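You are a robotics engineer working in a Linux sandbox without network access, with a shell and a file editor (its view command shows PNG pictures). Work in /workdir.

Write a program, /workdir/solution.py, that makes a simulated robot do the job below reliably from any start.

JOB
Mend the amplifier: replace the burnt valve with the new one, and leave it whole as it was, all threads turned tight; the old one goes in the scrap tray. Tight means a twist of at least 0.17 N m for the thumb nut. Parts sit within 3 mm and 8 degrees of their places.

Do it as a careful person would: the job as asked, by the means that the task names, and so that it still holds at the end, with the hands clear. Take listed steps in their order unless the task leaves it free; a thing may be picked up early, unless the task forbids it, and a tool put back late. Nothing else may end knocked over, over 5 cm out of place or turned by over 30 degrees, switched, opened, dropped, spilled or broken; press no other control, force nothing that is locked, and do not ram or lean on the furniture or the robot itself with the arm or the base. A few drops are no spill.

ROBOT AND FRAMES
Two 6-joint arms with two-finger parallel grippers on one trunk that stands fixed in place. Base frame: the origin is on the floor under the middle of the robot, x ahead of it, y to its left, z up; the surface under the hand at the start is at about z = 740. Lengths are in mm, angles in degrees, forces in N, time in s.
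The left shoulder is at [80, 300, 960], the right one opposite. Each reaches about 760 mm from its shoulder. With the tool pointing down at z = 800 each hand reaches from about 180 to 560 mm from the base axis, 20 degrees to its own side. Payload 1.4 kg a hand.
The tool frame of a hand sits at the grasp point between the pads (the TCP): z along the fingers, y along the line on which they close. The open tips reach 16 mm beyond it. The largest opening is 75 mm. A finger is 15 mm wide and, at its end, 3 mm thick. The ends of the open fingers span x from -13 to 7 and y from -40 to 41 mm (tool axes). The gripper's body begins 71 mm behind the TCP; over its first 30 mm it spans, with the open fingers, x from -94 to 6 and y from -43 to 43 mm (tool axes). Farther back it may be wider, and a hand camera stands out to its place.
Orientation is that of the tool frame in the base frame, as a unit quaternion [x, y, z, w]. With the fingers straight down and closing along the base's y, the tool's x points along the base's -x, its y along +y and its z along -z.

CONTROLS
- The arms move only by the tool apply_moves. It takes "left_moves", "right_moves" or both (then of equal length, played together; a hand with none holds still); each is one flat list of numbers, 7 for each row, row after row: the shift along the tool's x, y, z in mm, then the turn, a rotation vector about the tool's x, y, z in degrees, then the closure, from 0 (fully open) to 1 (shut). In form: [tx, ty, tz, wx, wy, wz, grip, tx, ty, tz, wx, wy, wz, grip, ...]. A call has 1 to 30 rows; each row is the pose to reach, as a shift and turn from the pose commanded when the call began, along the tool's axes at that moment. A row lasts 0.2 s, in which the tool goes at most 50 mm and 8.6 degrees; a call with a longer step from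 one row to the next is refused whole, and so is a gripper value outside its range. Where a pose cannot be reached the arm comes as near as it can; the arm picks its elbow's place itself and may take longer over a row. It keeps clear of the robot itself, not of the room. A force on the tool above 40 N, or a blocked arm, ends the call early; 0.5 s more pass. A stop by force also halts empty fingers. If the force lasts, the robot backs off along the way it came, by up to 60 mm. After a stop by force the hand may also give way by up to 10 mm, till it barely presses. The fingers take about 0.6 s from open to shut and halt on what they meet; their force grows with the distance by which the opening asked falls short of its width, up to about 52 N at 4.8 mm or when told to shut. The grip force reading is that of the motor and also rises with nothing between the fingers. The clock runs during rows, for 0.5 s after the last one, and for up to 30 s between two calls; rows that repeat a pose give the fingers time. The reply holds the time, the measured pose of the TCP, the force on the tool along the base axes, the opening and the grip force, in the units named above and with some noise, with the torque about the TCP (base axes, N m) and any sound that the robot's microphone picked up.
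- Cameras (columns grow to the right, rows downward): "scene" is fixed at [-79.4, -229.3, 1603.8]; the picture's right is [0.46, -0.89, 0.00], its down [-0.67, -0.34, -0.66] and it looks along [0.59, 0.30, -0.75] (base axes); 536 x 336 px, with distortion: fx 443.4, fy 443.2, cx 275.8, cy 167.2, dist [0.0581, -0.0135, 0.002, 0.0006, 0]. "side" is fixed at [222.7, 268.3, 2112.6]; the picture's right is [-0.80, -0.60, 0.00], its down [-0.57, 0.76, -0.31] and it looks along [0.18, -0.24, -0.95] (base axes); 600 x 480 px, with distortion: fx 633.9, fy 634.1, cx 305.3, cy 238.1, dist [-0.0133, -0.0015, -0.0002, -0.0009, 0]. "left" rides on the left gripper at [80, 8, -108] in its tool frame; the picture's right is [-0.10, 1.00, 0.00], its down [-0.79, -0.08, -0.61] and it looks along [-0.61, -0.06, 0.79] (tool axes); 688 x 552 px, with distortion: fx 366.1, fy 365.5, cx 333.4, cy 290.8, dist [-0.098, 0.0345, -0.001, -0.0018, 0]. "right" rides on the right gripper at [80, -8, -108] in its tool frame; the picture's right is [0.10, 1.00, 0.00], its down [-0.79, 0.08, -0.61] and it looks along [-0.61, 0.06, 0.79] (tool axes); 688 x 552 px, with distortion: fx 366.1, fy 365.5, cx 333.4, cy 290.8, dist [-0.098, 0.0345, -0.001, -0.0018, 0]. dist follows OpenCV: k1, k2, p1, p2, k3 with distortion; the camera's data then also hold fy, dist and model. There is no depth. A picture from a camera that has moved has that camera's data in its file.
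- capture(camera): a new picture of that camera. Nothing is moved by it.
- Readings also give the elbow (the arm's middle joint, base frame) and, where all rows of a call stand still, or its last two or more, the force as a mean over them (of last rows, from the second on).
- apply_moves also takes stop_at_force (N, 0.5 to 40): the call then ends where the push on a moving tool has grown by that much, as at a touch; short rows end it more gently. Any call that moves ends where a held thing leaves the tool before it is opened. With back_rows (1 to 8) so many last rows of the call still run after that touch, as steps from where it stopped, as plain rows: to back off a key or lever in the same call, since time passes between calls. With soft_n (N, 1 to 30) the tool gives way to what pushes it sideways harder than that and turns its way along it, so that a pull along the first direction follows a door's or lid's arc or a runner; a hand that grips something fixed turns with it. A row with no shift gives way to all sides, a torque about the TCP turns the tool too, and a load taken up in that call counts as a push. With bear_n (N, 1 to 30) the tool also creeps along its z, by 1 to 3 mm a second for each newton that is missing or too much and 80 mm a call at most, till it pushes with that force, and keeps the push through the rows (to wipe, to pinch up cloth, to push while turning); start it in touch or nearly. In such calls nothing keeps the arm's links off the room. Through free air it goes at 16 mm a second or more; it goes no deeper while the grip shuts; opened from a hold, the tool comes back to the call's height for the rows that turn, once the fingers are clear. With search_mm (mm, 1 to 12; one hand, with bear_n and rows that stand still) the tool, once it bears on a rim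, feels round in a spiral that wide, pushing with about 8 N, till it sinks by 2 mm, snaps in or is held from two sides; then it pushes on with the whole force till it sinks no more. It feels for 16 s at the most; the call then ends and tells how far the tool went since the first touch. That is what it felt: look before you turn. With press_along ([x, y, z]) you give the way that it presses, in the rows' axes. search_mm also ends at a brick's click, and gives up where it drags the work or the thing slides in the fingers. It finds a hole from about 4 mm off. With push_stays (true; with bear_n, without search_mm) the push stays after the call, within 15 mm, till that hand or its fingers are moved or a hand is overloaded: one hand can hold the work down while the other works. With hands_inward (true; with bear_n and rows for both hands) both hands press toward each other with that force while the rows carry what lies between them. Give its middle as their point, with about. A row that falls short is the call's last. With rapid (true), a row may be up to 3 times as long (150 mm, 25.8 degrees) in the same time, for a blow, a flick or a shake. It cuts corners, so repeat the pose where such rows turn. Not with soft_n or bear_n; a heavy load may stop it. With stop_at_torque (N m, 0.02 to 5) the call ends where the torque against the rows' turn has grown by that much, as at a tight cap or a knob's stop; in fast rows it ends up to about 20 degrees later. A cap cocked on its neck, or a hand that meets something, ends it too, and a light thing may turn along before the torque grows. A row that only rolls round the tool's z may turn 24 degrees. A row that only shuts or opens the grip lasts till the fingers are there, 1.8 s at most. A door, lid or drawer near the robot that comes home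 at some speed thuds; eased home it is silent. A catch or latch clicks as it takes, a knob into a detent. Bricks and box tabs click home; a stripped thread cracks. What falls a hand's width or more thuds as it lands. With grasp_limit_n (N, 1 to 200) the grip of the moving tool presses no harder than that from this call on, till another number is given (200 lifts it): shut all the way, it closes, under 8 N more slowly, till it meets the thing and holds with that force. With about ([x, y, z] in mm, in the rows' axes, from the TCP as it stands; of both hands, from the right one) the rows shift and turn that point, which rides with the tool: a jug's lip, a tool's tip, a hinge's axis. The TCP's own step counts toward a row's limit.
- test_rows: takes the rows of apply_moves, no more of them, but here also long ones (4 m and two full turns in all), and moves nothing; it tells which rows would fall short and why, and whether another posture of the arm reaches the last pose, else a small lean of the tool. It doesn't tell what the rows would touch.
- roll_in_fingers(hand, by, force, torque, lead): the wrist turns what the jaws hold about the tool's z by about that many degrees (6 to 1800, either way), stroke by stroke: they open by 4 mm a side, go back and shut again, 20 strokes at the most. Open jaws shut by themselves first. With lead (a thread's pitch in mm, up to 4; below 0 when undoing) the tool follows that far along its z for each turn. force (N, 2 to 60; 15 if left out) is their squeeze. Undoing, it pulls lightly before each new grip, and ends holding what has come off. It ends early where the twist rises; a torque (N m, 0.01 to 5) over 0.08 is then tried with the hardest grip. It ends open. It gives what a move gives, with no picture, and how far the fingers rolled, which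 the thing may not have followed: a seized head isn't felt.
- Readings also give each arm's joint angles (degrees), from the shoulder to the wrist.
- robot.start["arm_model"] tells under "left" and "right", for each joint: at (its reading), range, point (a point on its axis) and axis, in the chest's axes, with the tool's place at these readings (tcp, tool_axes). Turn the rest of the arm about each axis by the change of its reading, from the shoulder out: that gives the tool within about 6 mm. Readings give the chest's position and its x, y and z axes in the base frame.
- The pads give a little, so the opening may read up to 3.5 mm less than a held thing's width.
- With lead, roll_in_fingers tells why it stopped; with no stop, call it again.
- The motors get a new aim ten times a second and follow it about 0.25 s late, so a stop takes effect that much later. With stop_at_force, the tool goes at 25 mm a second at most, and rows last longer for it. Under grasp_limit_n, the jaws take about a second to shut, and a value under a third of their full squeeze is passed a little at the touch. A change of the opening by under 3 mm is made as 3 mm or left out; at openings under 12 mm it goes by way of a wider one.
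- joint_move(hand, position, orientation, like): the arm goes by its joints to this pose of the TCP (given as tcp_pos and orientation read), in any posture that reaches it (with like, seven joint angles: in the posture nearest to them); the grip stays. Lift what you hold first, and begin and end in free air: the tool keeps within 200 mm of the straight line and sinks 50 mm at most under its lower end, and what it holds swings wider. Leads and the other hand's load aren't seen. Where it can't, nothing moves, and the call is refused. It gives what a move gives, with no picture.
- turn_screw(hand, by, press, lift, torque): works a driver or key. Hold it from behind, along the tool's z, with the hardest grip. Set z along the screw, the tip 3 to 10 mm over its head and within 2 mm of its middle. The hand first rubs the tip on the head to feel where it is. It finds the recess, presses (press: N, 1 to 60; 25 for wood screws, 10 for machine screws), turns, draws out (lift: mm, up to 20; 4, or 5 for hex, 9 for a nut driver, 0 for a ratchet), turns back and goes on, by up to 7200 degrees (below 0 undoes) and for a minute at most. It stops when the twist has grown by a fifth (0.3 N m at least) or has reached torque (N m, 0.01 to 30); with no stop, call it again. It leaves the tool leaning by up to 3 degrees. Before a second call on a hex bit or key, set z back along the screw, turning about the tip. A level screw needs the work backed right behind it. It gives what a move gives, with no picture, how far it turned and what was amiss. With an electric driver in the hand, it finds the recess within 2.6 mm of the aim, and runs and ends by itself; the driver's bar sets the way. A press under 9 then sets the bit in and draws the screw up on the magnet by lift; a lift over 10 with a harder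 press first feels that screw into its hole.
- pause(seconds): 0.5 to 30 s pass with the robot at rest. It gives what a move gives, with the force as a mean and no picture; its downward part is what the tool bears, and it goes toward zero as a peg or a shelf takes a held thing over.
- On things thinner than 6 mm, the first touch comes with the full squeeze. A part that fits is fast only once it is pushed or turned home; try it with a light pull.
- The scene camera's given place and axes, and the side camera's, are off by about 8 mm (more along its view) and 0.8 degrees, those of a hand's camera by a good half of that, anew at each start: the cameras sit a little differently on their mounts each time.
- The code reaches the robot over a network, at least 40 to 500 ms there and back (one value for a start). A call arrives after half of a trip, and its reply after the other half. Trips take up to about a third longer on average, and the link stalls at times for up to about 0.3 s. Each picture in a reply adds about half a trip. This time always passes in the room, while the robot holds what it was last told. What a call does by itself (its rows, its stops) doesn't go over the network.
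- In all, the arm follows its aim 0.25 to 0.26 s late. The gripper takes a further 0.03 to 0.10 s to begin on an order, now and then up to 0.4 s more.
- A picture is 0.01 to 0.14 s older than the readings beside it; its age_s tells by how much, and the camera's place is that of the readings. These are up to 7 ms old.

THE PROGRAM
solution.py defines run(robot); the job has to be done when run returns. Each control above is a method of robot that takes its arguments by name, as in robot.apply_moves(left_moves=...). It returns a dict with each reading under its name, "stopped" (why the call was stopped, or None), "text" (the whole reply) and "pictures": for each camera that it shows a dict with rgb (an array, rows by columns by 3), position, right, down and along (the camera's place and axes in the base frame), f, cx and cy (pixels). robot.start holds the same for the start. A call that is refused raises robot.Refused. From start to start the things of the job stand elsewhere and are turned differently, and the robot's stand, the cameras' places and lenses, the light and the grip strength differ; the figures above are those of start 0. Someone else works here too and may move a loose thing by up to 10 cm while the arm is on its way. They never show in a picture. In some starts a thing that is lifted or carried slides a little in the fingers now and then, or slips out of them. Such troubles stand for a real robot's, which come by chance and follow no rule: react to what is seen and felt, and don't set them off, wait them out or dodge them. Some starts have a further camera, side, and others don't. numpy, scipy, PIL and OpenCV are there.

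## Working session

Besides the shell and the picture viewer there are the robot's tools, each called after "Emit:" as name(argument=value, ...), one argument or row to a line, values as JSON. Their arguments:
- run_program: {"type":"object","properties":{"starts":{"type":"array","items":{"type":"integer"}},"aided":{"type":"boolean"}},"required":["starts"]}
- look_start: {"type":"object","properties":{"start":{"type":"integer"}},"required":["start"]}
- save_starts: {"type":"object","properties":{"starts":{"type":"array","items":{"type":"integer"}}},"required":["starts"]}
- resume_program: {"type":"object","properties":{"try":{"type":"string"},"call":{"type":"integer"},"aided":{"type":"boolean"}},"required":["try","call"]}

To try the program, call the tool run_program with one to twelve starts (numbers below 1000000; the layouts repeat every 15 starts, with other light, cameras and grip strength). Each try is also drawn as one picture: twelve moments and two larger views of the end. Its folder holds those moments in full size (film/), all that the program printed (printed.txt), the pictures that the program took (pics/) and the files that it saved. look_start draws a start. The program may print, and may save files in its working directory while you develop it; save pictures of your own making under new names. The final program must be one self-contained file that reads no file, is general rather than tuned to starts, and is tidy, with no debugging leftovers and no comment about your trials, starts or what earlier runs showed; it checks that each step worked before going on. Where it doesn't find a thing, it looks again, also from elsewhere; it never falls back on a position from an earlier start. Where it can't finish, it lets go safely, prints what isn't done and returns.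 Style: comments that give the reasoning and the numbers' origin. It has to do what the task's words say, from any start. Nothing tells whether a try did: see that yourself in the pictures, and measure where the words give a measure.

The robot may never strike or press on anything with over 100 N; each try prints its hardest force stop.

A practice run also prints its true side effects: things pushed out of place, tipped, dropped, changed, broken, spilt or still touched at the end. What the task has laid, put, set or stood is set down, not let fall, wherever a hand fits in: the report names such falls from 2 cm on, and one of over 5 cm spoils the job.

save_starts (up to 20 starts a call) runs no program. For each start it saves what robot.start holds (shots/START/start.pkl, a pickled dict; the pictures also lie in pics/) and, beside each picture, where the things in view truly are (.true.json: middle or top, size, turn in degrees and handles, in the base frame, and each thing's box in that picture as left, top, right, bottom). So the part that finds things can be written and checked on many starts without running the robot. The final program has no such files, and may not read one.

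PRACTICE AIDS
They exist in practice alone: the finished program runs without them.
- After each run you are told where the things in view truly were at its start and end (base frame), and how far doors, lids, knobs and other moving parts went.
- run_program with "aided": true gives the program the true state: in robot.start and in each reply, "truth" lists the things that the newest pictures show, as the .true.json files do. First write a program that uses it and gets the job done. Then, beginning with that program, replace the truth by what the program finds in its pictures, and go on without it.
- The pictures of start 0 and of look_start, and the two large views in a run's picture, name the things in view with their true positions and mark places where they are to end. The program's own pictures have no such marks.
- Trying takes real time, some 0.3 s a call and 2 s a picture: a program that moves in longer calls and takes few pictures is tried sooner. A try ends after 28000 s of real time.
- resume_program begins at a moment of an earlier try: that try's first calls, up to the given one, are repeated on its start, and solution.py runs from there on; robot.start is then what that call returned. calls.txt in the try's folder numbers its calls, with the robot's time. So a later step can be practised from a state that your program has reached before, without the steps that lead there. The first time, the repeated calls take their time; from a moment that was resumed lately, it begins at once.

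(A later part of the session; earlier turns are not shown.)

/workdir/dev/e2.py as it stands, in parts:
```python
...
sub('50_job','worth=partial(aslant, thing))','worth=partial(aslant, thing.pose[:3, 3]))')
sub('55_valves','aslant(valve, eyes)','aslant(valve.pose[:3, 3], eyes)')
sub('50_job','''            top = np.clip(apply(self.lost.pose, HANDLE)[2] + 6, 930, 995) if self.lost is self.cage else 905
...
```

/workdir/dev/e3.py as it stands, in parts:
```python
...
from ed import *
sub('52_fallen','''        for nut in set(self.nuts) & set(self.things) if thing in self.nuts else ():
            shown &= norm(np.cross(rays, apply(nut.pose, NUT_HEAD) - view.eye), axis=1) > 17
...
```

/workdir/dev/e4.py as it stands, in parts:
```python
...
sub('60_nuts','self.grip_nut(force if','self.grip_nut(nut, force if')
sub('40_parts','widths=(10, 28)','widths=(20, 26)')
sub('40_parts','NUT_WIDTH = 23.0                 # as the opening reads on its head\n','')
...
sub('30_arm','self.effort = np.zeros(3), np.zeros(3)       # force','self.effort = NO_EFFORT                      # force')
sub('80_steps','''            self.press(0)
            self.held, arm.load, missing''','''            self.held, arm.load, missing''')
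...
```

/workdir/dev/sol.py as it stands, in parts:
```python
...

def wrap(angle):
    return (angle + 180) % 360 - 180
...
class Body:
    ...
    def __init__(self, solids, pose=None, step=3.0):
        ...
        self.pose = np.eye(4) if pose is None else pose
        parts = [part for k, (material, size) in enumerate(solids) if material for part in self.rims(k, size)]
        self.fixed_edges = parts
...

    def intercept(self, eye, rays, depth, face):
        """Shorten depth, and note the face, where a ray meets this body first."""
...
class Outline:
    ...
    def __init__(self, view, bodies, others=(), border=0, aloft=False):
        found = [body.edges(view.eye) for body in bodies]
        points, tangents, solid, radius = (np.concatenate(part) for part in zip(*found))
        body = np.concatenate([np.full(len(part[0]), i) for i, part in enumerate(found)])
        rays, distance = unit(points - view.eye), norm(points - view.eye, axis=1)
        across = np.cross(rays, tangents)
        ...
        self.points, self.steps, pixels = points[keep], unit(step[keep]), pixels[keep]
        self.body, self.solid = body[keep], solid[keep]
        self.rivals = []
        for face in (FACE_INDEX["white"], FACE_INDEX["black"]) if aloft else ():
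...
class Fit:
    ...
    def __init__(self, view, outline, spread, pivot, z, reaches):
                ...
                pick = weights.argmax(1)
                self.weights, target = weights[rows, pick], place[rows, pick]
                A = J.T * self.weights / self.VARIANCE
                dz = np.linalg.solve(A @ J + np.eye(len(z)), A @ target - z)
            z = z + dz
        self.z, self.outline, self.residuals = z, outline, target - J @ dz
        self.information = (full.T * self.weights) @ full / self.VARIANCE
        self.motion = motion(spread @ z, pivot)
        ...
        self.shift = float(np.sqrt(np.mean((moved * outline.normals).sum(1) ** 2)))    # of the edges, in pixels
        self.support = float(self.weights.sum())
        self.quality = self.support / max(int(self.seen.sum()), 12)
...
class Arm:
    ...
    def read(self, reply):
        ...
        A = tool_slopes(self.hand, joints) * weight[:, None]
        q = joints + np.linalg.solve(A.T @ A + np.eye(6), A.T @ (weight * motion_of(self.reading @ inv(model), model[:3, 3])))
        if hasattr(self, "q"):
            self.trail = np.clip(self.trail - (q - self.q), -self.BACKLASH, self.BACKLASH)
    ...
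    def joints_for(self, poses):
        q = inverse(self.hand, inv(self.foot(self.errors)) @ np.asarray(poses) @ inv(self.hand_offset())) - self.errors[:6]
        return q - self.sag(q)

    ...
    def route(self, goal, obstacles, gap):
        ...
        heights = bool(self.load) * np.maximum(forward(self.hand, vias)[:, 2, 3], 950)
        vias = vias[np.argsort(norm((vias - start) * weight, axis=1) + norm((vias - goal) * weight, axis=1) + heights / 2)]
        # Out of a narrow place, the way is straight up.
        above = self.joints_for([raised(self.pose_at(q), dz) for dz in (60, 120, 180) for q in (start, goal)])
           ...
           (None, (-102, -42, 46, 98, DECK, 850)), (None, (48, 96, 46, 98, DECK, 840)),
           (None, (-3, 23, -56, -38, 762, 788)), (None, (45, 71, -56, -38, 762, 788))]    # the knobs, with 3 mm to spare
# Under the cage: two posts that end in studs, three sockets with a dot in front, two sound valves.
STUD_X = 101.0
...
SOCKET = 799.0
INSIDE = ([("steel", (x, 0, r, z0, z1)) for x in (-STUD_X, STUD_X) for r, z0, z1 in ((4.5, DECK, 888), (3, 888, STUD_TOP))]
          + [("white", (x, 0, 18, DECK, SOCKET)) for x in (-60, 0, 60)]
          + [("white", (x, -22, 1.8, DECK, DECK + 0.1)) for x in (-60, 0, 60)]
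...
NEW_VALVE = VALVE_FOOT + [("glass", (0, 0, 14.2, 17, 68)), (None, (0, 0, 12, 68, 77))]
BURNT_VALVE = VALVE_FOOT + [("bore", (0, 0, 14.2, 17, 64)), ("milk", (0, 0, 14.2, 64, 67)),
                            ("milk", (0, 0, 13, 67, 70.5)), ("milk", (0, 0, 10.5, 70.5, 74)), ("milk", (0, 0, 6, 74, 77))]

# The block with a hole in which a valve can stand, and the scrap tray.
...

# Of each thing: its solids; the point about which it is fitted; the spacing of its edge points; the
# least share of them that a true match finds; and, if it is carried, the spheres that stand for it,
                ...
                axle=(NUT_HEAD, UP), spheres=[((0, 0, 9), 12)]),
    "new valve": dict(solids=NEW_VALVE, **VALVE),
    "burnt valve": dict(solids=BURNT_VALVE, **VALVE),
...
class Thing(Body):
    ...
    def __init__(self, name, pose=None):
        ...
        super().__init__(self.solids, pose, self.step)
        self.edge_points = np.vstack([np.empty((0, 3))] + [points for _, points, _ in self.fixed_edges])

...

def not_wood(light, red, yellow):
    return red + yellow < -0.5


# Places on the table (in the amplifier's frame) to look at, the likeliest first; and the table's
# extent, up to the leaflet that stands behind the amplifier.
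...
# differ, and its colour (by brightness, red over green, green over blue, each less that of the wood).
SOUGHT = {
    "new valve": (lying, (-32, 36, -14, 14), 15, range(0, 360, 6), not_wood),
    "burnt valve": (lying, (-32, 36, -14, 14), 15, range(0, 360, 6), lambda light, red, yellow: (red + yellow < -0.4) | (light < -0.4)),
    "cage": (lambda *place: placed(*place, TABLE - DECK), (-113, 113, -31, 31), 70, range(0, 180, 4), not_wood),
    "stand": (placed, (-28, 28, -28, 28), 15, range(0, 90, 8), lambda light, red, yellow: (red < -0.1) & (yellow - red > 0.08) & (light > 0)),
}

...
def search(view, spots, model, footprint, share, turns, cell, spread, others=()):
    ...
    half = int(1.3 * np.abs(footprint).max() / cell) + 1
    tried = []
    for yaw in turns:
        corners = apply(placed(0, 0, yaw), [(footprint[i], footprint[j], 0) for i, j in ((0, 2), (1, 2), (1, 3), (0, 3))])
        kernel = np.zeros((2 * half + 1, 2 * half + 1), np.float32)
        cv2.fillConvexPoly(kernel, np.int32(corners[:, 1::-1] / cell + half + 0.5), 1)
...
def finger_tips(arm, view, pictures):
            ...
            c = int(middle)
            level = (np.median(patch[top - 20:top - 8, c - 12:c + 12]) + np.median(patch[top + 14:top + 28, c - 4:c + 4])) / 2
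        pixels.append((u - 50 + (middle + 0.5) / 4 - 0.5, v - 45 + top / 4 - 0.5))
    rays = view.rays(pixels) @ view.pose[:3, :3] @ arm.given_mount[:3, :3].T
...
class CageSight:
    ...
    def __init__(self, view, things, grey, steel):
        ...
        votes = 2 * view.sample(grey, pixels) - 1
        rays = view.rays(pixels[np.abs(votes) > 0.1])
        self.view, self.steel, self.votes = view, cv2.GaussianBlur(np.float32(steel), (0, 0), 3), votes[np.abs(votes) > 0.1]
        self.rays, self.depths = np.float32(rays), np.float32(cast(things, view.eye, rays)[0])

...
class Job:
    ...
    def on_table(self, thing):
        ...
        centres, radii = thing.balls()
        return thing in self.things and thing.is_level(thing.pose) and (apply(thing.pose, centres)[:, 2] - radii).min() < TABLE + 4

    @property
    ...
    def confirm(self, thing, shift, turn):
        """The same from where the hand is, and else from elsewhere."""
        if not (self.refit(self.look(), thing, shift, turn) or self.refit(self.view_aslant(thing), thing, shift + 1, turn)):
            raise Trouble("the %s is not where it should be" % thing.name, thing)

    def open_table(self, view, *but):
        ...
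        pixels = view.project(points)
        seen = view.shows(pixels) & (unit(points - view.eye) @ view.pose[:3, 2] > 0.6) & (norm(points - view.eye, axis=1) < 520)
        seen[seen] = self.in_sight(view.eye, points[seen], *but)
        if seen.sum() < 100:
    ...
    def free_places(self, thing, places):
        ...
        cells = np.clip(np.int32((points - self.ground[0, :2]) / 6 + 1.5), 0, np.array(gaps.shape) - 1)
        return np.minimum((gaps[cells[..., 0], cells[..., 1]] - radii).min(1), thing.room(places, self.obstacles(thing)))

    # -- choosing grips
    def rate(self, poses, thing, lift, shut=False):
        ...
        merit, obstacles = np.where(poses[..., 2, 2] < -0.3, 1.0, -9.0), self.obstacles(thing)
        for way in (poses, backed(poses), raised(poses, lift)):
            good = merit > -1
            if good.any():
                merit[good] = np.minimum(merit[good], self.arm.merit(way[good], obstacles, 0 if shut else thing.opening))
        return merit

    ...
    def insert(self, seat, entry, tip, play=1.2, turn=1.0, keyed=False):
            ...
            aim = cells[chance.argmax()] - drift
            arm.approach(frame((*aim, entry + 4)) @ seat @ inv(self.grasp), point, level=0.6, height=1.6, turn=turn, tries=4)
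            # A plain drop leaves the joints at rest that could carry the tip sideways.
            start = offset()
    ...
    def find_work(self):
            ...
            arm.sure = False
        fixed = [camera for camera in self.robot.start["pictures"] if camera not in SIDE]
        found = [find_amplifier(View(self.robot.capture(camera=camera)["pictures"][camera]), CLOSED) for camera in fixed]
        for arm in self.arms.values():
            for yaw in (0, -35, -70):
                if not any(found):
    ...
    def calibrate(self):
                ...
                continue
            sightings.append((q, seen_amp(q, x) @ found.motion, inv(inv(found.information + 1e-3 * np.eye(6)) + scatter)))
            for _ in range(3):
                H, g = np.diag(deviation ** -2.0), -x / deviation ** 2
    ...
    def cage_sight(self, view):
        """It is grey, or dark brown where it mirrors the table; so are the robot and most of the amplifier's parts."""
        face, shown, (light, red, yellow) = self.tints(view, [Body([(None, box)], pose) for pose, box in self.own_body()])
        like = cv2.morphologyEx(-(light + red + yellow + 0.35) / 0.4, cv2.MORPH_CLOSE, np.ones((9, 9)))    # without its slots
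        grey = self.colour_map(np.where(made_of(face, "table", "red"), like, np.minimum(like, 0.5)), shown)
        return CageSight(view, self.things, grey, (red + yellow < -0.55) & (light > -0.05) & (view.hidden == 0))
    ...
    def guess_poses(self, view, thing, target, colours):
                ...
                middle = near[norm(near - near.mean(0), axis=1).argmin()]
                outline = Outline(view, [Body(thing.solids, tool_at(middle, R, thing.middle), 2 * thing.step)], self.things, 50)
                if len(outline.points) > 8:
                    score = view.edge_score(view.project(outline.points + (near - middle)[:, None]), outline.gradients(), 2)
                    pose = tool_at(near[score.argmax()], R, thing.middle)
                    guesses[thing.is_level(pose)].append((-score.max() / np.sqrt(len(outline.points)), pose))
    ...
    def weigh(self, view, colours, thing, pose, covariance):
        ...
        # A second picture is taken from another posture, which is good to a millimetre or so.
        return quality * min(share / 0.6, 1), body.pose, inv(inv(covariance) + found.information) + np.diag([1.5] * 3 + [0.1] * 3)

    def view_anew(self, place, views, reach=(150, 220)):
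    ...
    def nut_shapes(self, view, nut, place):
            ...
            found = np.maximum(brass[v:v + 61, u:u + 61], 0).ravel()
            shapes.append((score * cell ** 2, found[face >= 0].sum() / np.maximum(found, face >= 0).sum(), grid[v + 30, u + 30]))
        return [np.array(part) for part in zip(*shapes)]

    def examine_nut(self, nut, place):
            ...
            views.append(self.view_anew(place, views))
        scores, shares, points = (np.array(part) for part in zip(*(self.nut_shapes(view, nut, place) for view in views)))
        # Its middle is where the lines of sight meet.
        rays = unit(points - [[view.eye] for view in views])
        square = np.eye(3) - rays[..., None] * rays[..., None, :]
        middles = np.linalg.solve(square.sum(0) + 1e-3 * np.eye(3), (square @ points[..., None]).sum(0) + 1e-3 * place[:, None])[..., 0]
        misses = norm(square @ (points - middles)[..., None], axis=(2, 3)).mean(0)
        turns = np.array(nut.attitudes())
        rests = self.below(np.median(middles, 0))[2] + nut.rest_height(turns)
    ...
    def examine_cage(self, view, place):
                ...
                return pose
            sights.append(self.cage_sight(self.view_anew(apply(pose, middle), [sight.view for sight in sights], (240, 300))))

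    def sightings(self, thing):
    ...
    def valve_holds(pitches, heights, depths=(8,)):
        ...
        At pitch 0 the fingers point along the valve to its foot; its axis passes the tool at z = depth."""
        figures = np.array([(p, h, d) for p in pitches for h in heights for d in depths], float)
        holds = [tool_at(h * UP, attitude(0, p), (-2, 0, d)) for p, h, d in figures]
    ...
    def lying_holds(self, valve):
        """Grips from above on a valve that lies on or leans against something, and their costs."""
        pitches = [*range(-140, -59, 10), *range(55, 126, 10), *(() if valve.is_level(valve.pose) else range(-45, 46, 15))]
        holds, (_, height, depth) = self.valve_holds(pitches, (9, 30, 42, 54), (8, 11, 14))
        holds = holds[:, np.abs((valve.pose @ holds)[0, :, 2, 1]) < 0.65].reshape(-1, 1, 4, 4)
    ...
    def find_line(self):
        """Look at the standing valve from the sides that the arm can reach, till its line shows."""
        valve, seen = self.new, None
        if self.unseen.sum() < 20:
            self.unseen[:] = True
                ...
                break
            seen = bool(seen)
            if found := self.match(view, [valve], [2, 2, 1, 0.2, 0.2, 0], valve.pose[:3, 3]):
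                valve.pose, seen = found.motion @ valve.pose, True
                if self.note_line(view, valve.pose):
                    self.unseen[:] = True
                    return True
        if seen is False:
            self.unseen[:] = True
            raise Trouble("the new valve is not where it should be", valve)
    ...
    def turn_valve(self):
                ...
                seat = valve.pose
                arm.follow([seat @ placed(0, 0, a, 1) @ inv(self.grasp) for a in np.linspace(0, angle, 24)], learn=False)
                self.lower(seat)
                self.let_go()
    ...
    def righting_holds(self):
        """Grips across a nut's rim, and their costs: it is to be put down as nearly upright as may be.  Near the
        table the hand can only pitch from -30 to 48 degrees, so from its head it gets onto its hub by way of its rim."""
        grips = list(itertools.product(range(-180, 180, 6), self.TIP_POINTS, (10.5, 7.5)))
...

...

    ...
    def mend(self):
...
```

```bash
cd /workdir; python3 - <<'E'
import sys
sys.path.insert(0,'/workdir/dev')
from ed import *
# vision
sub('20_vision','''        points, tangents, solid, radius = (np.concatenate(part) for part in zip(*found))
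        body = np.concatenate([np.full(len(part[0]), i) for i, part in enumerate(found)])
''','''        points, tangents, radius = (np.concatenate(part) for part in zip(*found))
''')
sub('20_vision','''        self.body, self.solid = body[keep], solid[keep]
''','')
sub('20_vision','''        self.z, self.outline, self.residuals = z, outline, target - J @ dz
''','''        self.z = z
        LOG_OUTLINE
'''.replace('        LOG_OUTLINE\n','        SHOW.keep(self, outline)\n') if 0 else '''        self.z = z
        KEEP(self, outline)
''')
cut('20_vision','''        parts = [part for k, (material, size)''','''    def intercept(''','''        self.fixed_edges = [rim for material, size in solids if material for rim in self.rims(size)]

    def rims(self, size):
        """Points and directions of each of a solid's sharp edges."""
        if len(size) == 5:
            x, y, r, z0, z1 = size
            a = np.linspace(0, 2 * np.pi, max(10, int(9 * r / self.step)), endpoint=False)
            for z in (z0, z1) if z1 - z0 > 1 else (z1,):
                yield np.c_[x + r * np.cos(a), y + r * np.sin(a), z + 0 * a], np.c_[-np.sin(a), np.cos(a), 0 * a]
            return
        spans = np.reshape(size, (3, 2))
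        faces = [s if s[1] - s[0] > 1 else s[1:] for s in spans]
        for a, (lo, hi) in enumerate(spans):
            if hi - lo > 5:
                t = np.linspace(lo + 2.5, hi - 2.5, max(1, int((hi - lo - 2) / self.step)))
                for u in faces[(a + 1) % 3]:
                    for v in faces[(a + 2) % 3]:
                        yield np.roll(np.c_[t, u + 0 * t, v + 0 * t], a, 1), np.tile(np.eye(3)[a], (len(t), 1))

    def edges(self, eye):
        """Points, directions and radii of curvature of all edges, with the cylinders' outlines as seen from the eye."""
        ex, ey, _ = apply(inv(self.pose), eye)
        parts = [(*part, 0) for part in self.fixed_edges]
        for material, size in self.solids:
            if material and len(size) == 5 and size[4] - size[3] > 4:
                x, y, r, z0, z1 = size
                z = np.arange(z0 + 1.5, z1 - 1, 0.7 * self.step)
                half = np.degrees(np.arccos(r / max(np.hypot(ex - x, ey - y), r)))
                for angle in bearing((ex - x, ey - y)) + np.array([-half, half]):
                    parts.append(((x, y, 0) + r * heading(angle) + z[:, None] * UP, np.tile(UP, (len(z), 1)), r))
        points, directions, radius = zip(*parts)
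        return (apply(self.pose, np.vstack(points)), np.vstack(directions) @ self.pose[:3, :3].T,
                np.repeat(radius, [len(p) for p in points]))

''')
sub('40_parts','[points for _, points, _ in self.fixed_edges]','[points for points, _ in self.fixed_edges]')
sub('20_vision','''                self.weights, target = weights[rows, pick], place[rows, pick]
                A = J.T * self.weights / self.VARIANCE''','''                weights, target = weights[rows, pick], place[rows, pick]
                A = J.T * weights / self.VARIANCE''')
sub('20_vision','(full.T * self.weights)','(full.T * weights)')
sub('20_vision','float(self.weights.sum())','float(weights.sum())')
sub('20_vision','KEEP(self, outline)','LOG(KEEP, self, outline, weights)')
# arm
sub('30_arm','''        q = joints + np.linalg.solve(A.T @ A + np.eye(6), A.T @ (weight * motion_of(self.reading @ inv(model), model[:3, 3])))
''','''        miss = weight * motion_of(self.reading @ inv(model), model[:3, 3])
        q = joints + np.linalg.solve(A.T @ A + np.eye(6), A.T @ miss)
''')
sub('30_arm','''        q = inverse(self.hand, inv(self.foot(self.errors)) @ np.asarray(poses) @ inv(self.hand_offset())) - self.errors[:6]
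''','''        poses = inv(self.foot(self.errors)) @ np.asarray(poses) @ inv(self.hand_offset())
        q = inverse(self.hand, poses) - self.errors[:6]
''')
sub('30_arm','''        vias = vias[np.argsort(norm((vias - start) * weight, axis=1) + norm((vias - goal) * weight, axis=1) + heights / 2)]
''','''        lengths = norm((vias - start) * weight, axis=1) + norm((vias - goal) * weight, axis=1)
        vias = vias[np.argsort(lengths + heights / 2)]
''')
# parts
sub('40_parts','''           (None, (-3, 23, -56, -38, 762, 788)), (None, (45, 71, -56, -38, 762, 788))]    # the knobs, with 3 mm to spare
''','''           (None, (-3, 23, -56, -38, 762, 788)), (None, (45, 71, -56, -38, 762, 788))]    # the knobs, and 3 mm more
''')
sub('40_parts','''INSIDE = ([("steel", (x, 0, r, z0, z1)) for x in (-STUD_X, STUD_X) for r, z0, z1 in ((4.5, DECK, 888), (3, 888, STUD_TOP))]
''','''INSIDE = ([("steel", (x, 0, *size)) for x in (-STUD_X, STUD_X) for size in ((4.5, DECK, 888), (3, 888, STUD_TOP))]
''')
sub('40_parts','''BURNT_VALVE = VALVE_FOOT + [("bore", (0, 0, 14.2, 17, 64)), ("milk", (0, 0, 14.2, 64, 67)),
                            ("milk", (0, 0, 13, 67, 70.5)), ("milk", (0, 0, 10.5, 70.5, 74)), ("milk", (0, 0, 6, 74, 77))]
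''','''BURNT_VALVE = (VALVE_FOOT + [("bore", (0, 0, 14.2, 17, 64))]
               + [("milk", (0, 0, *size)) for size in ((14.2, 64, 67), (13, 67, 70.5), (10.5, 70.5, 74), (6, 74, 77))])
''')
cut('40_parts','# Of each thing: its solids;','''    "new valve": dict(solids=NEW_VALVE''','''# Of each thing: its solids; the point about which it is fitted (middle); the spacing of its edge points
# (step); the least share of them that a true match finds.  If it is carried, also: the spheres that
# stand for it; its greatest height; its weight; its least and greatest width in the fingers; the
# opening with which they come to it; and a point and the direction of the round part that they grip.
VALVE = dict(middle=VALVE_MIDDLE, step=1.5, least=0.13, tallest=95, weight=0.4, widths=(25, 32), opening=36,
             axle=(VALVE_MIDDLE, UP), spheres=[((0, 0, -5), 10)] + [((0, 0, z), 15.5) for z in (9, 27, 45, 63)])
MODELS = {
    "chassis": dict(solids=CHASSIS + INSIDE, middle=(0, 0, 830), step=2.5, least=0.15),
    "cage": dict(solids=CAGE + SLOTS, middle=(0, 0, 880), step=3.0, least=0.25, tallest=128, weight=2.85,
                 widths=(6, 13), opening=32, axle=(HANDLE, (1, 0, 0)),
                 spheres=[(c, 14) for c in itertools.product(np.linspace(-103, 103, 8), (-20, 20), (808, 843, 880))]),
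    "nut": dict(solids=NUT, middle=NUT_HEAD, step=1.5, least=0.19, tallest=25, weight=0.3, widths=(10, 28), opening=36,
                axle=(NUT_HEAD, UP), spheres=[((0, 0, 9), 12)]),
''')
sub('40_parts','''def not_wood(light, red, yellow):
    return red + yellow < -0.5


''','')
cut('40_parts','''SOUGHT = {''',None,'''SOUGHT = {
    "new valve": (lying, (-32, 36, -14, 14), 15, range(0, 360, 6), lambda light, red, yellow: red + yellow < -0.5),
    "stand": (placed, (-28, 28, -28, 28), 15, range(0, 90, 8),
              lambda light, red, yellow: (red < -0.1) & (yellow - red > 0.08) & (light > 0)),
}
''')
# job
sub('50_job','''        corners = apply(placed(0, 0, yaw), [(footprint[i], footprint[j], 0) for i, j in ((0, 2), (1, 2), (1, 3), (0, 3))])
''','''        corners = apply(placed(0, 0, yaw), [(x0, y0, 0), (x1, y0, 0), (x1, y1, 0), (x0, y1, 0)])
''')
sub('50_job','''    tried = []
    for yaw in turns:''','''    (x0, x1, y0, y1), tried = footprint, []
    for yaw in turns:''')
sub('50_job','''            level = (np.median(patch[top - 20:top - 8, c - 12:c + 12]) + np.median(patch[top + 14:top + 28, c - 4:c + 4])) / 2
''','''            above, below = patch[top - 20:top - 8, c - 12:c + 12], patch[top + 14:top + 28, c - 4:c + 4]
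            level = (np.median(above) + np.median(below)) / 2
''')
sub('50_job','''        rays = view.rays(pixels[np.abs(votes) > 0.1])
        self.view, self.steel, self.votes = view, cv2.GaussianBlur(np.float32(steel), (0, 0), 3), votes[np.abs(votes) > 0.1]
''','''        rays, self.votes = view.rays(pixels[np.abs(votes) > 0.1]), votes[np.abs(votes) > 0.1]
        self.view, self.steel = view, cv2.GaussianBlur(np.float32(steel), (0, 0), 3)
''')
sub('50_job','''        return thing in self.things and thing.is_level(thing.pose) and (apply(thing.pose, centres)[:, 2] - radii).min() < TABLE + 4
''','''        return (thing in self.things and thing.is_level(thing.pose)
                and (apply(thing.pose, centres)[:, 2] - radii).min() < TABLE + 4)
''')
sub('50_job','''        if not (self.refit(self.look(), thing, shift, turn) or self.refit(self.view_aslant(thing), thing, shift + 1, turn)):
''','''        if not (self.refit(self.look(), thing, shift, turn)
                or self.refit(self.view_aslant(thing), thing, shift + 1, turn)):
''')
sub('50_job','''        seen = view.shows(pixels) & (unit(points - view.eye) @ view.pose[:3, 2] > 0.6) & (norm(points - view.eye, axis=1) < 520)
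''','''        sight = points - view.eye
        seen = view.shows(pixels) & (unit(sight) @ view.pose[:3, 2] > 0.6) & (norm(sight, axis=1) < 520)
''')
sub('50_job','''        return np.minimum((gaps[cells[..., 0], cells[..., 1]] - radii).min(1), thing.room(places, self.obstacles(thing)))
''','''        gaps = (gaps[cells[..., 0], cells[..., 1]] - radii).min(1)
        return np.minimum(gaps, thing.room(places, self.obstacles(thing)))
''')
sub('50_job','''        for way in (poses, backed(poses), raised(poses, lift)):
            good = merit > -1
            if good.any():
                merit[good] = np.minimum(merit[good], self.arm.merit(way[good], obstacles, 0 if shut else thing.opening))
''','''        opening = 0 if shut else thing.opening
        for way in (poses, backed(poses), raised(poses, lift)):
            good = merit > -1
            if good.any():
                merit[good] = np.minimum(merit[good], self.arm.merit(way[good], obstacles, opening))
''')
sub('50_job','''            arm.approach(frame((*aim, entry + 4)) @ seat @ inv(self.grasp), point, level=0.6, height=1.6, turn=turn, tries=4)
''','''            above = frame((*aim, entry + 4)) @ seat @ inv(self.grasp)
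            arm.approach(above, point, level=0.6, height=1.6, turn=turn, tries=4)
''')
sub('50_job','''        fixed = [camera for camera in self.robot.start["pictures"] if camera not in SIDE]
        found = [find_amplifier(View(self.robot.capture(camera=camera)["pictures"][camera]), CLOSED) for camera in fixed]
''','''        found = [find_amplifier(View(self.robot.capture(camera=camera)["pictures"][camera]), CLOSED)
                 for camera in self.robot.start["pictures"] if camera not in SIDE]
''')
sub('50_job','''            sightings.append((q, seen_amp(q, x) @ found.motion, inv(inv(found.information + 1e-3 * np.eye(6)) + scatter)))
''','''            weight = inv(inv(found.information + 1e-3 * np.eye(6)) + scatter)
            sightings.append((q, seen_amp(q, x) @ found.motion, weight))
''')
# fallen
sub('52_fallen','''        face, shown, (light, red, yellow) = self.tints(view, [Body([(None, box)], pose) for pose, box in self.own_body()])
        like = cv2.morphologyEx(-(light + red + yellow + 0.35) / 0.4, cv2.MORPH_CLOSE, np.ones((9, 9)))    # without its slots
''','''        robot = [Body([(None, box)], pose) for pose, box in self.own_body()]
        face, shown, (light, red, yellow) = self.tints(view, robot)
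        like = -(light + red + yellow + 0.35) / 0.4
        like = cv2.morphologyEx(like, cv2.MORPH_CLOSE, np.ones((9, 9)))    # without its slots
''')
sub('52_fallen','''                outline = Outline(view, [Body(thing.solids, tool_at(middle, R, thing.middle), 2 * thing.step)], self.things, 50)
                if len(outline.points) > 8:
                    score = view.edge_score(view.project(outline.points + (near - middle)[:, None]), outline.gradients(), 2)
''','''                body = Body(thing.solids, tool_at(middle, R, thing.middle), 2 * thing.step)
                outline = Outline(view, [body], self.things, 50)
                if len(outline.points) > 8:
                    pixels = view.project(outline.points + (near - middle)[:, None])
                    score = view.edge_score(pixels, outline.gradients(), 2)
''')
sub('52_fallen','''        return quality * min(share / 0.6, 1), body.pose, inv(inv(covariance) + found.information) + np.diag([1.5] * 3 + [0.1] * 3)
''','''        covariance = inv(inv(covariance) + found.information) + np.diag([1.5] * 3 + [0.1] * 3)
        return quality * min(share / 0.6, 1), body.pose, covariance
''')
sub('52_fallen','''            shapes.append((score * cell ** 2, found[face >= 0].sum() / np.maximum(found, face >= 0).sum(), grid[v + 30, u + 30]))
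''','''            share = found[face >= 0].sum() / np.maximum(found, face >= 0).sum()
            shapes.append((score * cell ** 2, share, grid[v + 30, u + 30]))
''')
sub('52_fallen','''        scores, shares, points = (np.array(part) for part in zip(*(self.nut_shapes(view, nut, place) for view in views)))
''','''        scores, shares, points = map(np.array, zip(*(self.nut_shapes(view, nut, place) for view in views)))
''')
sub('52_fallen','''        middles = np.linalg.solve(square.sum(0) + 1e-3 * np.eye(3), (square @ points[..., None]).sum(0) + 1e-3 * place[:, None])[..., 0]
''','''        middles = np.linalg.solve(square.sum(0) + 1e-3 * np.eye(3),
                                  (square @ points[..., None]).sum(0) + 1e-3 * place[:, None])[..., 0]
''')
sub('52_fallen','''            sights.append(self.cage_sight(self.view_anew(apply(pose, middle), [sight.view for sight in sights], (240, 300))))
''','''            view = self.view_anew(apply(pose, middle), [sight.view for sight in sights], (240, 300))
            sights.append(self.cage_sight(view))
''')
# valves
sub('55_valves','''        pitches = [*range(-140, -59, 10), *range(55, 126, 10), *(() if valve.is_level(valve.pose) else range(-45, 46, 15))]
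''','''        pitches = [*range(-140, -59, 10), *range(55, 126, 10)]
        if not valve.is_level(valve.pose):
            pitches += range(-45, 46, 15)
''')
sub('55_valves','''                arm.follow([seat @ placed(0, 0, a, 1) @ inv(self.grasp) for a in np.linspace(0, angle, 24)], learn=False)
''','''                way = [seat @ placed(0, 0, a, 1) for a in np.linspace(0, angle, 24)]
                arm.follow(way @ inv(self.grasp), learn=False)
''')
sub('55_valves','''        valve, seen = self.new, None
''','''        valve, matches = self.new, []
''')
sub('55_valves','''            seen = bool(seen)
            if found := self.match(view, [valve], [2, 2, 1, 0.2, 0.2, 0], valve.pose[:3, 3]):
                valve.pose, seen = found.motion @ valve.pose, True
''','''            matches.append(found := self.match(view, [valve], [2, 2, 1, 0.2, 0.2, 0], valve.pose[:3, 3]))
            if found:
                valve.pose = found.motion @ valve.pose
''')
sub('55_valves','''        if seen is False:
''','''        if matches and not any(matches):
''')
# nuts
cut('60_nuts','''        """Grips across a nut's rim, and their costs''','''        costs = [max(-30''','''        """Grips across a nut's rim, and their costs: it is to be put down as nearly upright as may be.  Near the
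        table the hand only pitches from -30 to 48 degrees, so from its head it gets onto its hub by way of its rim."""
        grips = list(itertools.product(range(-180, 180, 6), self.TIP_POINTS, (10.5, 7.5)))
        rows = [[tool_at(height * UP, attitude(0, pitch), point)] for pitch, point, height in grips]
        holds = turned(np.eye(4), 15) @ rows
''')
sub('60_nuts','''        tilts = np.array(list(itertools.product(range(0, 360, 10), (-30, -15, 0, 15, 30, 37, 43, 47, 51), (-24, -12, 0, 12, 24))))
        holds = [tool_at(middle, attitude(square + yaw, pitch, lean), point) for yaw, pitch, lean in tilts for point in self.TIP_POINTS]
''','''        tilts = combinations(range(0, 360, 10), (-30, -15, 0, 15, 30, 37, 43, 47, 51), (-24, -12, 0, 12, 24))
        holds = [tool_at(middle, attitude(square + yaw, pitch, lean), point)
                 for yaw, pitch, lean in tilts for point in self.TIP_POINTS]
''')
sub('60_nuts','''        turns = np.array([attitude(out + yaw, pitch) for yaw in range(-90, 91, 18) for pitch in range(-36, 53, 4)]) @ self.grasp[:3, :3]
''','''        turns = [attitude(out + yaw, pitch) for yaw, pitch in combinations(range(-90, 91, 18), range(-36, 53, 4))]
        turns = turns @ self.grasp[:3, :3]
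''')
sub('60_nuts','''        poses = np.array([tool_at(height * UP, R, NUT_HEAD) for height, R in zip(heights, turns)])[tilts < tilts.min() + 30]
        return (np.array([frame(places[i]) for i in good])[:, None] @ poses,
                costs[good, None] - costs[good[0]] + (tilts[tilts < tilts.min() + 30] - tilts.min()) / 25)
''','''        poses = np.array([tool_at(height * UP, R, NUT_HEAD) for height, R in zip(heights, turns)])
        upright = tilts < tilts.min() + 30
        return (np.array([frame(places[i]) for i in good])[:, None] @ poses[upright],
                costs[good, None] - costs[good[0]] + (tilts[upright] - tilts.min()) / 25)
''')
sub('60_nuts','''np.array([(end, pitch, lean) for end in (0, 180) for pitch in range(-10, 51, 10) for lean in range(-most, most + 1, 10)])''','''combinations((0, 180), range(-10, 51, 10), range(-most, most + 1, 10))''')
sub('60_nuts','''        above = tool_at(np.r_[apply(start, HANDLE)[:2], HANDLE[2] + self.CAGE_LIFT], rot(z=bearing(start[:2, 0])), HANDLE)
''','''        handle = np.r_[apply(start, HANDLE)[:2], HANDLE[2] + self.CAGE_LIFT]
        above = tool_at(handle, rot(z=bearing(start[:2, 0])), HANDLE)
''')
sub('60_nuts','''        tilts = np.array(list(itertools.product((-90, 90), range(-20, 51, 10), range(-30, 31, 10))))
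        poses = np.array([tool_at(tips, attitude(bearing(way) + yaw, pitch, lean), (0, 0, 16)) for yaw, pitch, lean in tilts])
        push = frame((far + 6) * way)
        merit = self.rate(np.array([poses, push @ poses]), cage, 30, shut=True).min(0) - norm(tilts[:, 1:], axis=1) / 200
''','''        tilts = combinations(bearing(way) + np.array([-90, 90]), range(-20, 51, 10), range(-30, 31, 10))
        poses = np.array([tool_at(tips, attitude(*tilt), (0, 0, 16)) for tilt in tilts])
        push = frame((far + 6) * way)
        merit = self.rate(np.array([poses, push @ poses]), cage, 30, shut=True).min(0)
        merit -= norm(tilts[:, 1:], axis=1) / 200
''')
sub('60_nuts','''np.array(list(itertools.product((0, 180), range(-20, 51, 10), (70, 80, 90, 97))))''','''combinations((0, 180), range(-20, 51, 10), (70, 80, 90, 97))''')
sub('60_nuts','''        # It stands with its handle 122 mm up.  Askew it needs 4 more; the handle rolls 8 down the pads, and the arm sags.
''','''        # It stands with its handle 122 mm up and needs 4 more askew; that rolls 8 down the pads, and the arm sags.
''')
sub('10_geometry','''def wrap(angle):''','''def combinations(*choices):
    return np.array(list(itertools.product(*choices)), float)


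def wrap(angle):''')
sub('55_valves','''np.array([(p, h, d) for p in pitches for h in heights for d in depths], float)''','''combinations(pitches, heights, depths)''')
cut('80_steps','''            ready = (ready and self.on_nuts("taking off a nut"''','''            if not ready or not at_hand''','''            ready = (ready and self.on_nuts("taking off a nut", self.remove_nut)
                     and do("taking off the cage", self.park_cage)
                     and do("scrapping the burnt valve", self.scrap_valve)
                     and do("fitting the new valve", self.fit_valve)
                     and self.on_nuts("gathering a nut", lambda nut, _: self.park_nut(nut)))
            at_hand = all(self.on_table(nut) for nut in self.nuts)
            ready = (ready and do("putting back the cage", self.replace_cage)
                     and self.on_nuts("screwing on a nut", self.replace_nut))
''')
E
sed -n 1,45p dev/wrap.py | cut -c1-240
```

```text
# ======== development wrapper
import pickle as _pk, os as _os, time as _time, traceback as _tb
np.set_printoptions(precision=2, suppress=True, linewidth=200)
_W = dict(n=0, quiet=False, t=0, f=None, shown=0, truth=None)
def LOG(*a):
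    if _W["f"] is None: _W["f"] = open("log.txt", "w")
    a = [round(float(x), 2) if isinstance(x, (float, np.floating)) else x for x in a]
    import builtins; builtins.print("[%d %.0fs]" % (_W["n"], _W["t"]), *a, file=_W["f"], flush=True)
def TRUTH(name):
    return [t for t in _W["truth"] or [] if name in t["name"]]
def MINE(job):
    if "M" not in _W:
        c = [t for t in job.robot.start["truth"] if t["name"] == "valve cage"][0]
        M = job.room @ inv(placed(*c["centre"][:2], c["yaw"]))
        if not job.things: return M
        _W["M"] = M
    return _W["M"]
def TRUE(job, thing):
    """truth minus belief of a thing's centre, and both tilts"""
    name, centre = {"cage": ("valve cage", (0, 0, 860)), "nut": ("thumb nut", (0, 0, 7))}.get(thing.name, (thing.name, (0, 0, 32)))
    pose = job.arm.pose @ job.grasp if job.held is thing else thing.pose
    ts = [t for t in _W["truth"] or [] if name in t["name"] and "centre" in t]
    if not ts: return None
    off = lambda t: apply(MINE(job), t["centre"]) - apply(pose, centre)
    t = min(ts, key=lambda t: norm(off(t)))
    return "off %s z %d tilt %s/%.1f yaw %d/%d" % (off(t).round(1), t["centre"][2], t.get("tilt"), between(pose[:3, 2], UP), t["yaw"], bearing(pose[:2, 0]))
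def SHOW(tag, view, found, *more):
    im = cv2.LUT(view.rgb[..., ::-1].copy(), (255 * (np.arange(256) / 255) ** .7).astype(np.uint8))
    cv2.drawContours(im, cv2.findContours(view.hidden, cv2.RETR_LIST, cv2.CHAIN_APPROX_SIMPLE)[0], -1, (120, 60, 0), 1)
    for f in (found,) + more:
        if f:
            for p, w, s in zip(view.project(apply(f.motion, f.outline.points)), f.weights, f.seen):
                if s: cv2.circle(im, tuple(np.int32(p * 16)), 10, (0, 255, 0) if w > .25 else (255, 0, 255), -1, cv2.LINE_AA, 4)
    _os.makedirs("dbg", exist_ok=True); _W["shown"] += 1
    if found:
        px = view.project(apply(found.motion, found.outline.points)); c = (px.min(0) + px.max(0)) / 2; h = max((px.max(0) - px.min(0)).max() / 2 + 25, 60); k = 230 / h
        z = cv2.warpAffine(cv2.LUT(view.rgb[..., ::-1].copy(), (255 * (np.arange(256) / 255) ** .7).astype(np.uint8)), np.array([[k, 0, (h - c[0]) * k], [0, k, (h - c[1]) * k]]), (460, 460), flags=cv2.INTER_CUBIC)
        for p, w, s in zip((px - c + h) * k, found.weights, found.seen):
            if s: cv2.circle(z, tuple(np.int32(p * 16)), 16, (0, 255, 0) if w > .25 else (255, 0, 255), -1, cv2.LINE_AA, 4)
        cv2.putText(z, "%d %s %.2f" % (_W["n"], tag, found.quality), (3, 14), 0, .5, (0, 255, 255)); cv2.imwrite("dbg/z%04d_%03d.jpg" % (_W["n"], _W["shown"]), z, [1, 93])
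    cv2.imwrite("dbg/%04d_%03d_%s.jpg" % (_W["n"], _W["shown"], tag), im, [1, 93])
def _watch(job, r):
    import copy
```

```bash
cd /workdir; python3 - <<'E'
import sys
sys.path.insert(0,'/workdir/dev')
from ed import *
sub('dev/wrap.py','''def LOG(*a):
''','''KEEP = object()
def LOG(*a):
    if a and a[0] is KEEP:
        a[1].outline, a[1].weights = a[2:]; return
''')
E
python3 build.py; python3 dev/lint.py; (time python3 build.py off 043_start65 0) 2>&1 | tail -15 | cut -c1-200; tail -5 off/log.txt | cut -c1-200
```

```text
undefined KEEP in __init__
unused globals set()
attr? __dict__ 944
attr? append 1666
unused attrs set()
long lines []
standing the new valve: a pose is out of reach

real	0m32.873s
user	0m40.846s
sys	0m0.799s
[50 128s]   truth off [1.3 1.9 0.5] z 785 tilt 92/91.3 yaw -21/77
[50 128s] TROUBLE a pose is out of reach ['stand_valve', 'pick_lying_valve', 'lay_out_valve', 'set_down', 'approach', 'line', 'follow', 'run_joints']
[51 128s] replay differs apply_moves pause
[51 128s] replay ends
[51 128s] real time 32.13
```

```bash
cd /workdir; grep -v "cal\|   x" off/log.txt | cut -c1-170 | tail -18; echo; grep -v "cal\|   x" runs/043_start65/log.txt | sed -n 8,30p | cut -c1-170; grep -h -A6 "STEP 3" runs/04[36]_*/log.txt runs/038*/log.txt | grep "hold new" | cut -c1-60
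```

```text
[33 95s]   tray 581.08 336.67 [85.2  81.13] 80.29 5987.49
[33 95s]   spot new valve (array([-192.14,  -75.01]), 158, np.float64(0.34))
[35 100s]   tray 603.9 333.38 [ 85.69 129.37] 80.66 10828.73
[37 104s]   spot new valve (array([-192.63,  -73.51]), 156, np.float64(0.37))
[37 104s]   hold new valve -9.0 False
[39 108s]   upending [0.91 0.9  0.9 ] [0.12 0.13 0.14]
[39 108s]   hold new valve 0.75 (array([-7.8 ,  0.  ,  6.31]), array([1.  , 0.  , 0.09]))
[42 112s]   match new valve (0.34, 82, array([-0.49,  0.68, -0.33, -0.  ,  0.  ,  0.64]), 1.2)
[44 116s]   settle 0 [-0.14  0.64  0.01 -0.03 -0.21 -0.18]
[45 117s]   grip new valve 30.6
[47 119s]   match new valve (0.39, 66, array([-0.15, -0.54,  0.53, -0.51,  0.19, -0.58]), 0.8)
[47 119s]   truth off [-0.1 -1.2 -0.2] z 784 tilt 92/91.6 yaw 147/-126
[50 128s]   match new valve (0.44, 68, array([ 0.29,  1.2 ,  1.05, -0.45,  0.11, -0.16]), 0.7)
[50 128s]   truth off [1.3 1.9 0.5] z 785 tilt 92/91.3 yaw -21/77
[50 128s] TROUBLE a pose is out of reach ['stand_valve', 'pick_lying_valve', 'lay_out_valve', 'set_down', 'approach', 'line', 'follow', 'run_joints']
[51 128s] replay differs apply_moves pause
[51 128s] replay ends
[51 128s] real time 32.13

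[37 104s]   hold new valve -9.0 False
[39 108s]   hold new valve 0.76 (array([-7.8 ,  0.  ,  6.31]), array([1.  , 0.  , 0.09]))
[42 112s]   match new valve (0.34, 82, array([-0.39,  0.66, -0.35,  0.  , -0.  ,  0.45]), 1.0)
[44 116s]   settle 0 [-0.13  0.64  0.01 -0.03 -0.2  -0.17]
[45 117s]   grip new valve 30.6
[47 119s]   match new valve (0.4, 67, array([-0.17, -0.58,  0.57, -0.51,  0.19, -0.58]), 0.8)
[47 119s]   truth off [-0.1 -1.2 -0.2] z 784 tilt 92/91.6 yaw 147/-126
[50 128s]   match new valve (0.44, 68, array([ 0.27,  1.18,  1.03, -0.45,  0.11, -0.16]), 0.7)
[50 128s]   truth off [1.3 1.9 0.6] z 785 tilt 92/91.3 yaw -21/76
[52 131s]   settle 0 [ 0.56  0.14  0.91 -0.04 -0.15 -0.02]
[53 133s]   lower [-2.57  1.09 -1.03  0.24  0.49  0.03] [-0.5, 0.0, 6.6] off [0.6 0.9 0.8] z 755 tilt 92/91.5 yaw -22/95
[58 140s]   spot new valve (array([ -42.69, -162.73]), -13, np.float64(0.34))
[58 140s]   hold new valve 0.9 (array([-8.1 ,  0.  , 55.57]), array([ 0.91,  0.  , -0.42]))
[61 144s]   match new valve (0.33, 88, array([-0.96,  0.17, -0.4 , -0.03,  0.01, -0.75]), 1.5)
[63 148s]   settle 0 [-0.34  0.16 -0.75  0.11  0.02 -0.02]
[64 149s]   grip new valve 27.4
[66 151s]   match new valve (0.38, 78, array([ 0.39,  0.5 , -1.03,  0.25, -0.1 , -0.17]), 1.2)
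[66 151s]   truth off [ 1.2 -0.6  0.9] z 785 tilt 92/91.2 yaw -21/70
[70 163s]   match new valve (0.36, 74, array([-2.79,  3.03, -0.02,  1.68,  1.52,  0.01]), 2.5)
[70 163s]   truth off [ 0.3 -0.4 -0.5] z 811 tilt 1/0.3 yaw 124/-44
[70 163s]   match stand (0.62, 108, array([-0.13,  0.55,  0.16, -0.03, -0.05, -0.04]), 0.5)
[73 168s]   settle 2 [ 0.14 -0.18 -0.42  0.01 -0.07  0.01]
[75 172s]   peck [0. 0.] [-0.14  0.18 15.42] [0.32 0.32 8.41] [-0.64  0.01  2.77] off [ 0.4 -0.6  0.1] z 795 tilt 0/0.1 yaw 124/-44
[43 114s]   hold new valve 0.85 (array([-7.89,  0.  , 56.41]
[35 100s]   hold new valve 0.68 (array([-8.05,  0.85, 43.57]
[37 104s]   hold new valve -9.0 False
[39 108s]   hold new valve 0.76 (array([-7.8 ,  0.  ,  6.31]
[35 90s]   hold new valve 0.43 (array([-5.93,  0.  , 47.73])
[33 85s]   hold new valve -9.0 False
[35 90s]   hold new valve 0.41 (array([-11.93,   6.89,   5.7
[35 77s]   hold new valve 0.42 (array([-5.07,  0.  , 60.5 ])
[33 81s]   hold new valve -0.68 (array([-5.8 , -1.23, 47.73]
[35 86s]   hold new valve 0.61 (array([-13.31,  -4.33,  32. 
[37 83s]   hold new valve -9.0 False
[39 87s]   hold new valve 0.74 (array([-10.94,  -2.32,  30.0
[34 87s]   hold new valve 0.06 (array([-7.7 , -2.5 , 43.57])
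[36 90s]   hold new valve 0.72 (array([-10.78,  -2.29,  28.1
[31 71s]   hold new valve -9.0 False
[33 75s]   hold new valve 0.73 (array([-8.18, -0.86, 30.58])
[47 124s]   hold new valve -9.0 False
[49 131s]   hold new valve 0.7 (array([-10.26,   3.33,  27.0
[33 100s]   hold new valve 0.24 (array([-7.92, -1.68, 55.57]
[35 105s]   hold new valve 0.6 (array([-13.35,  -4.34,  31.6
[34 79s]   hold new valve -9.0 False
[36 83s]   hold new valve 0.6 (array([-11.26,   3.66,  22.27
[35 86s]   hold new valve 0.57 (array([-5.07,  0.  , 48.5 ])
[31 79s]   hold new valve 0.12 (array([-7.92, -1.68, 55.57])
[34 84s]   hold new valve 0.72 (array([-10.78,  -2.29,  28.1
[34 82s]   hold new valve -9.0 False
[36 85s]   hold new valve 0.73 (array([-10.47,   1.1 ,  26.2
[34 74s]   hold new valve -9.0 False
[36 77s]   hold new valve 0.72 (array([-10.94,   2.32,  30.0
[38 87s]   hold new valve 0.11 (array([-7.92, -1.68, 55.57])
[40 90s]   hold new valve 0.6 (array([-13.43,  -4.36,  29.23
```

```bash
cd /workdir; python3 build.py final; python3 -c "import ast;ast.parse(open('solution.py').read())"; grep -n "LOG\|SHOW\|KEEP" solution.py
```

```text
(no output)
```

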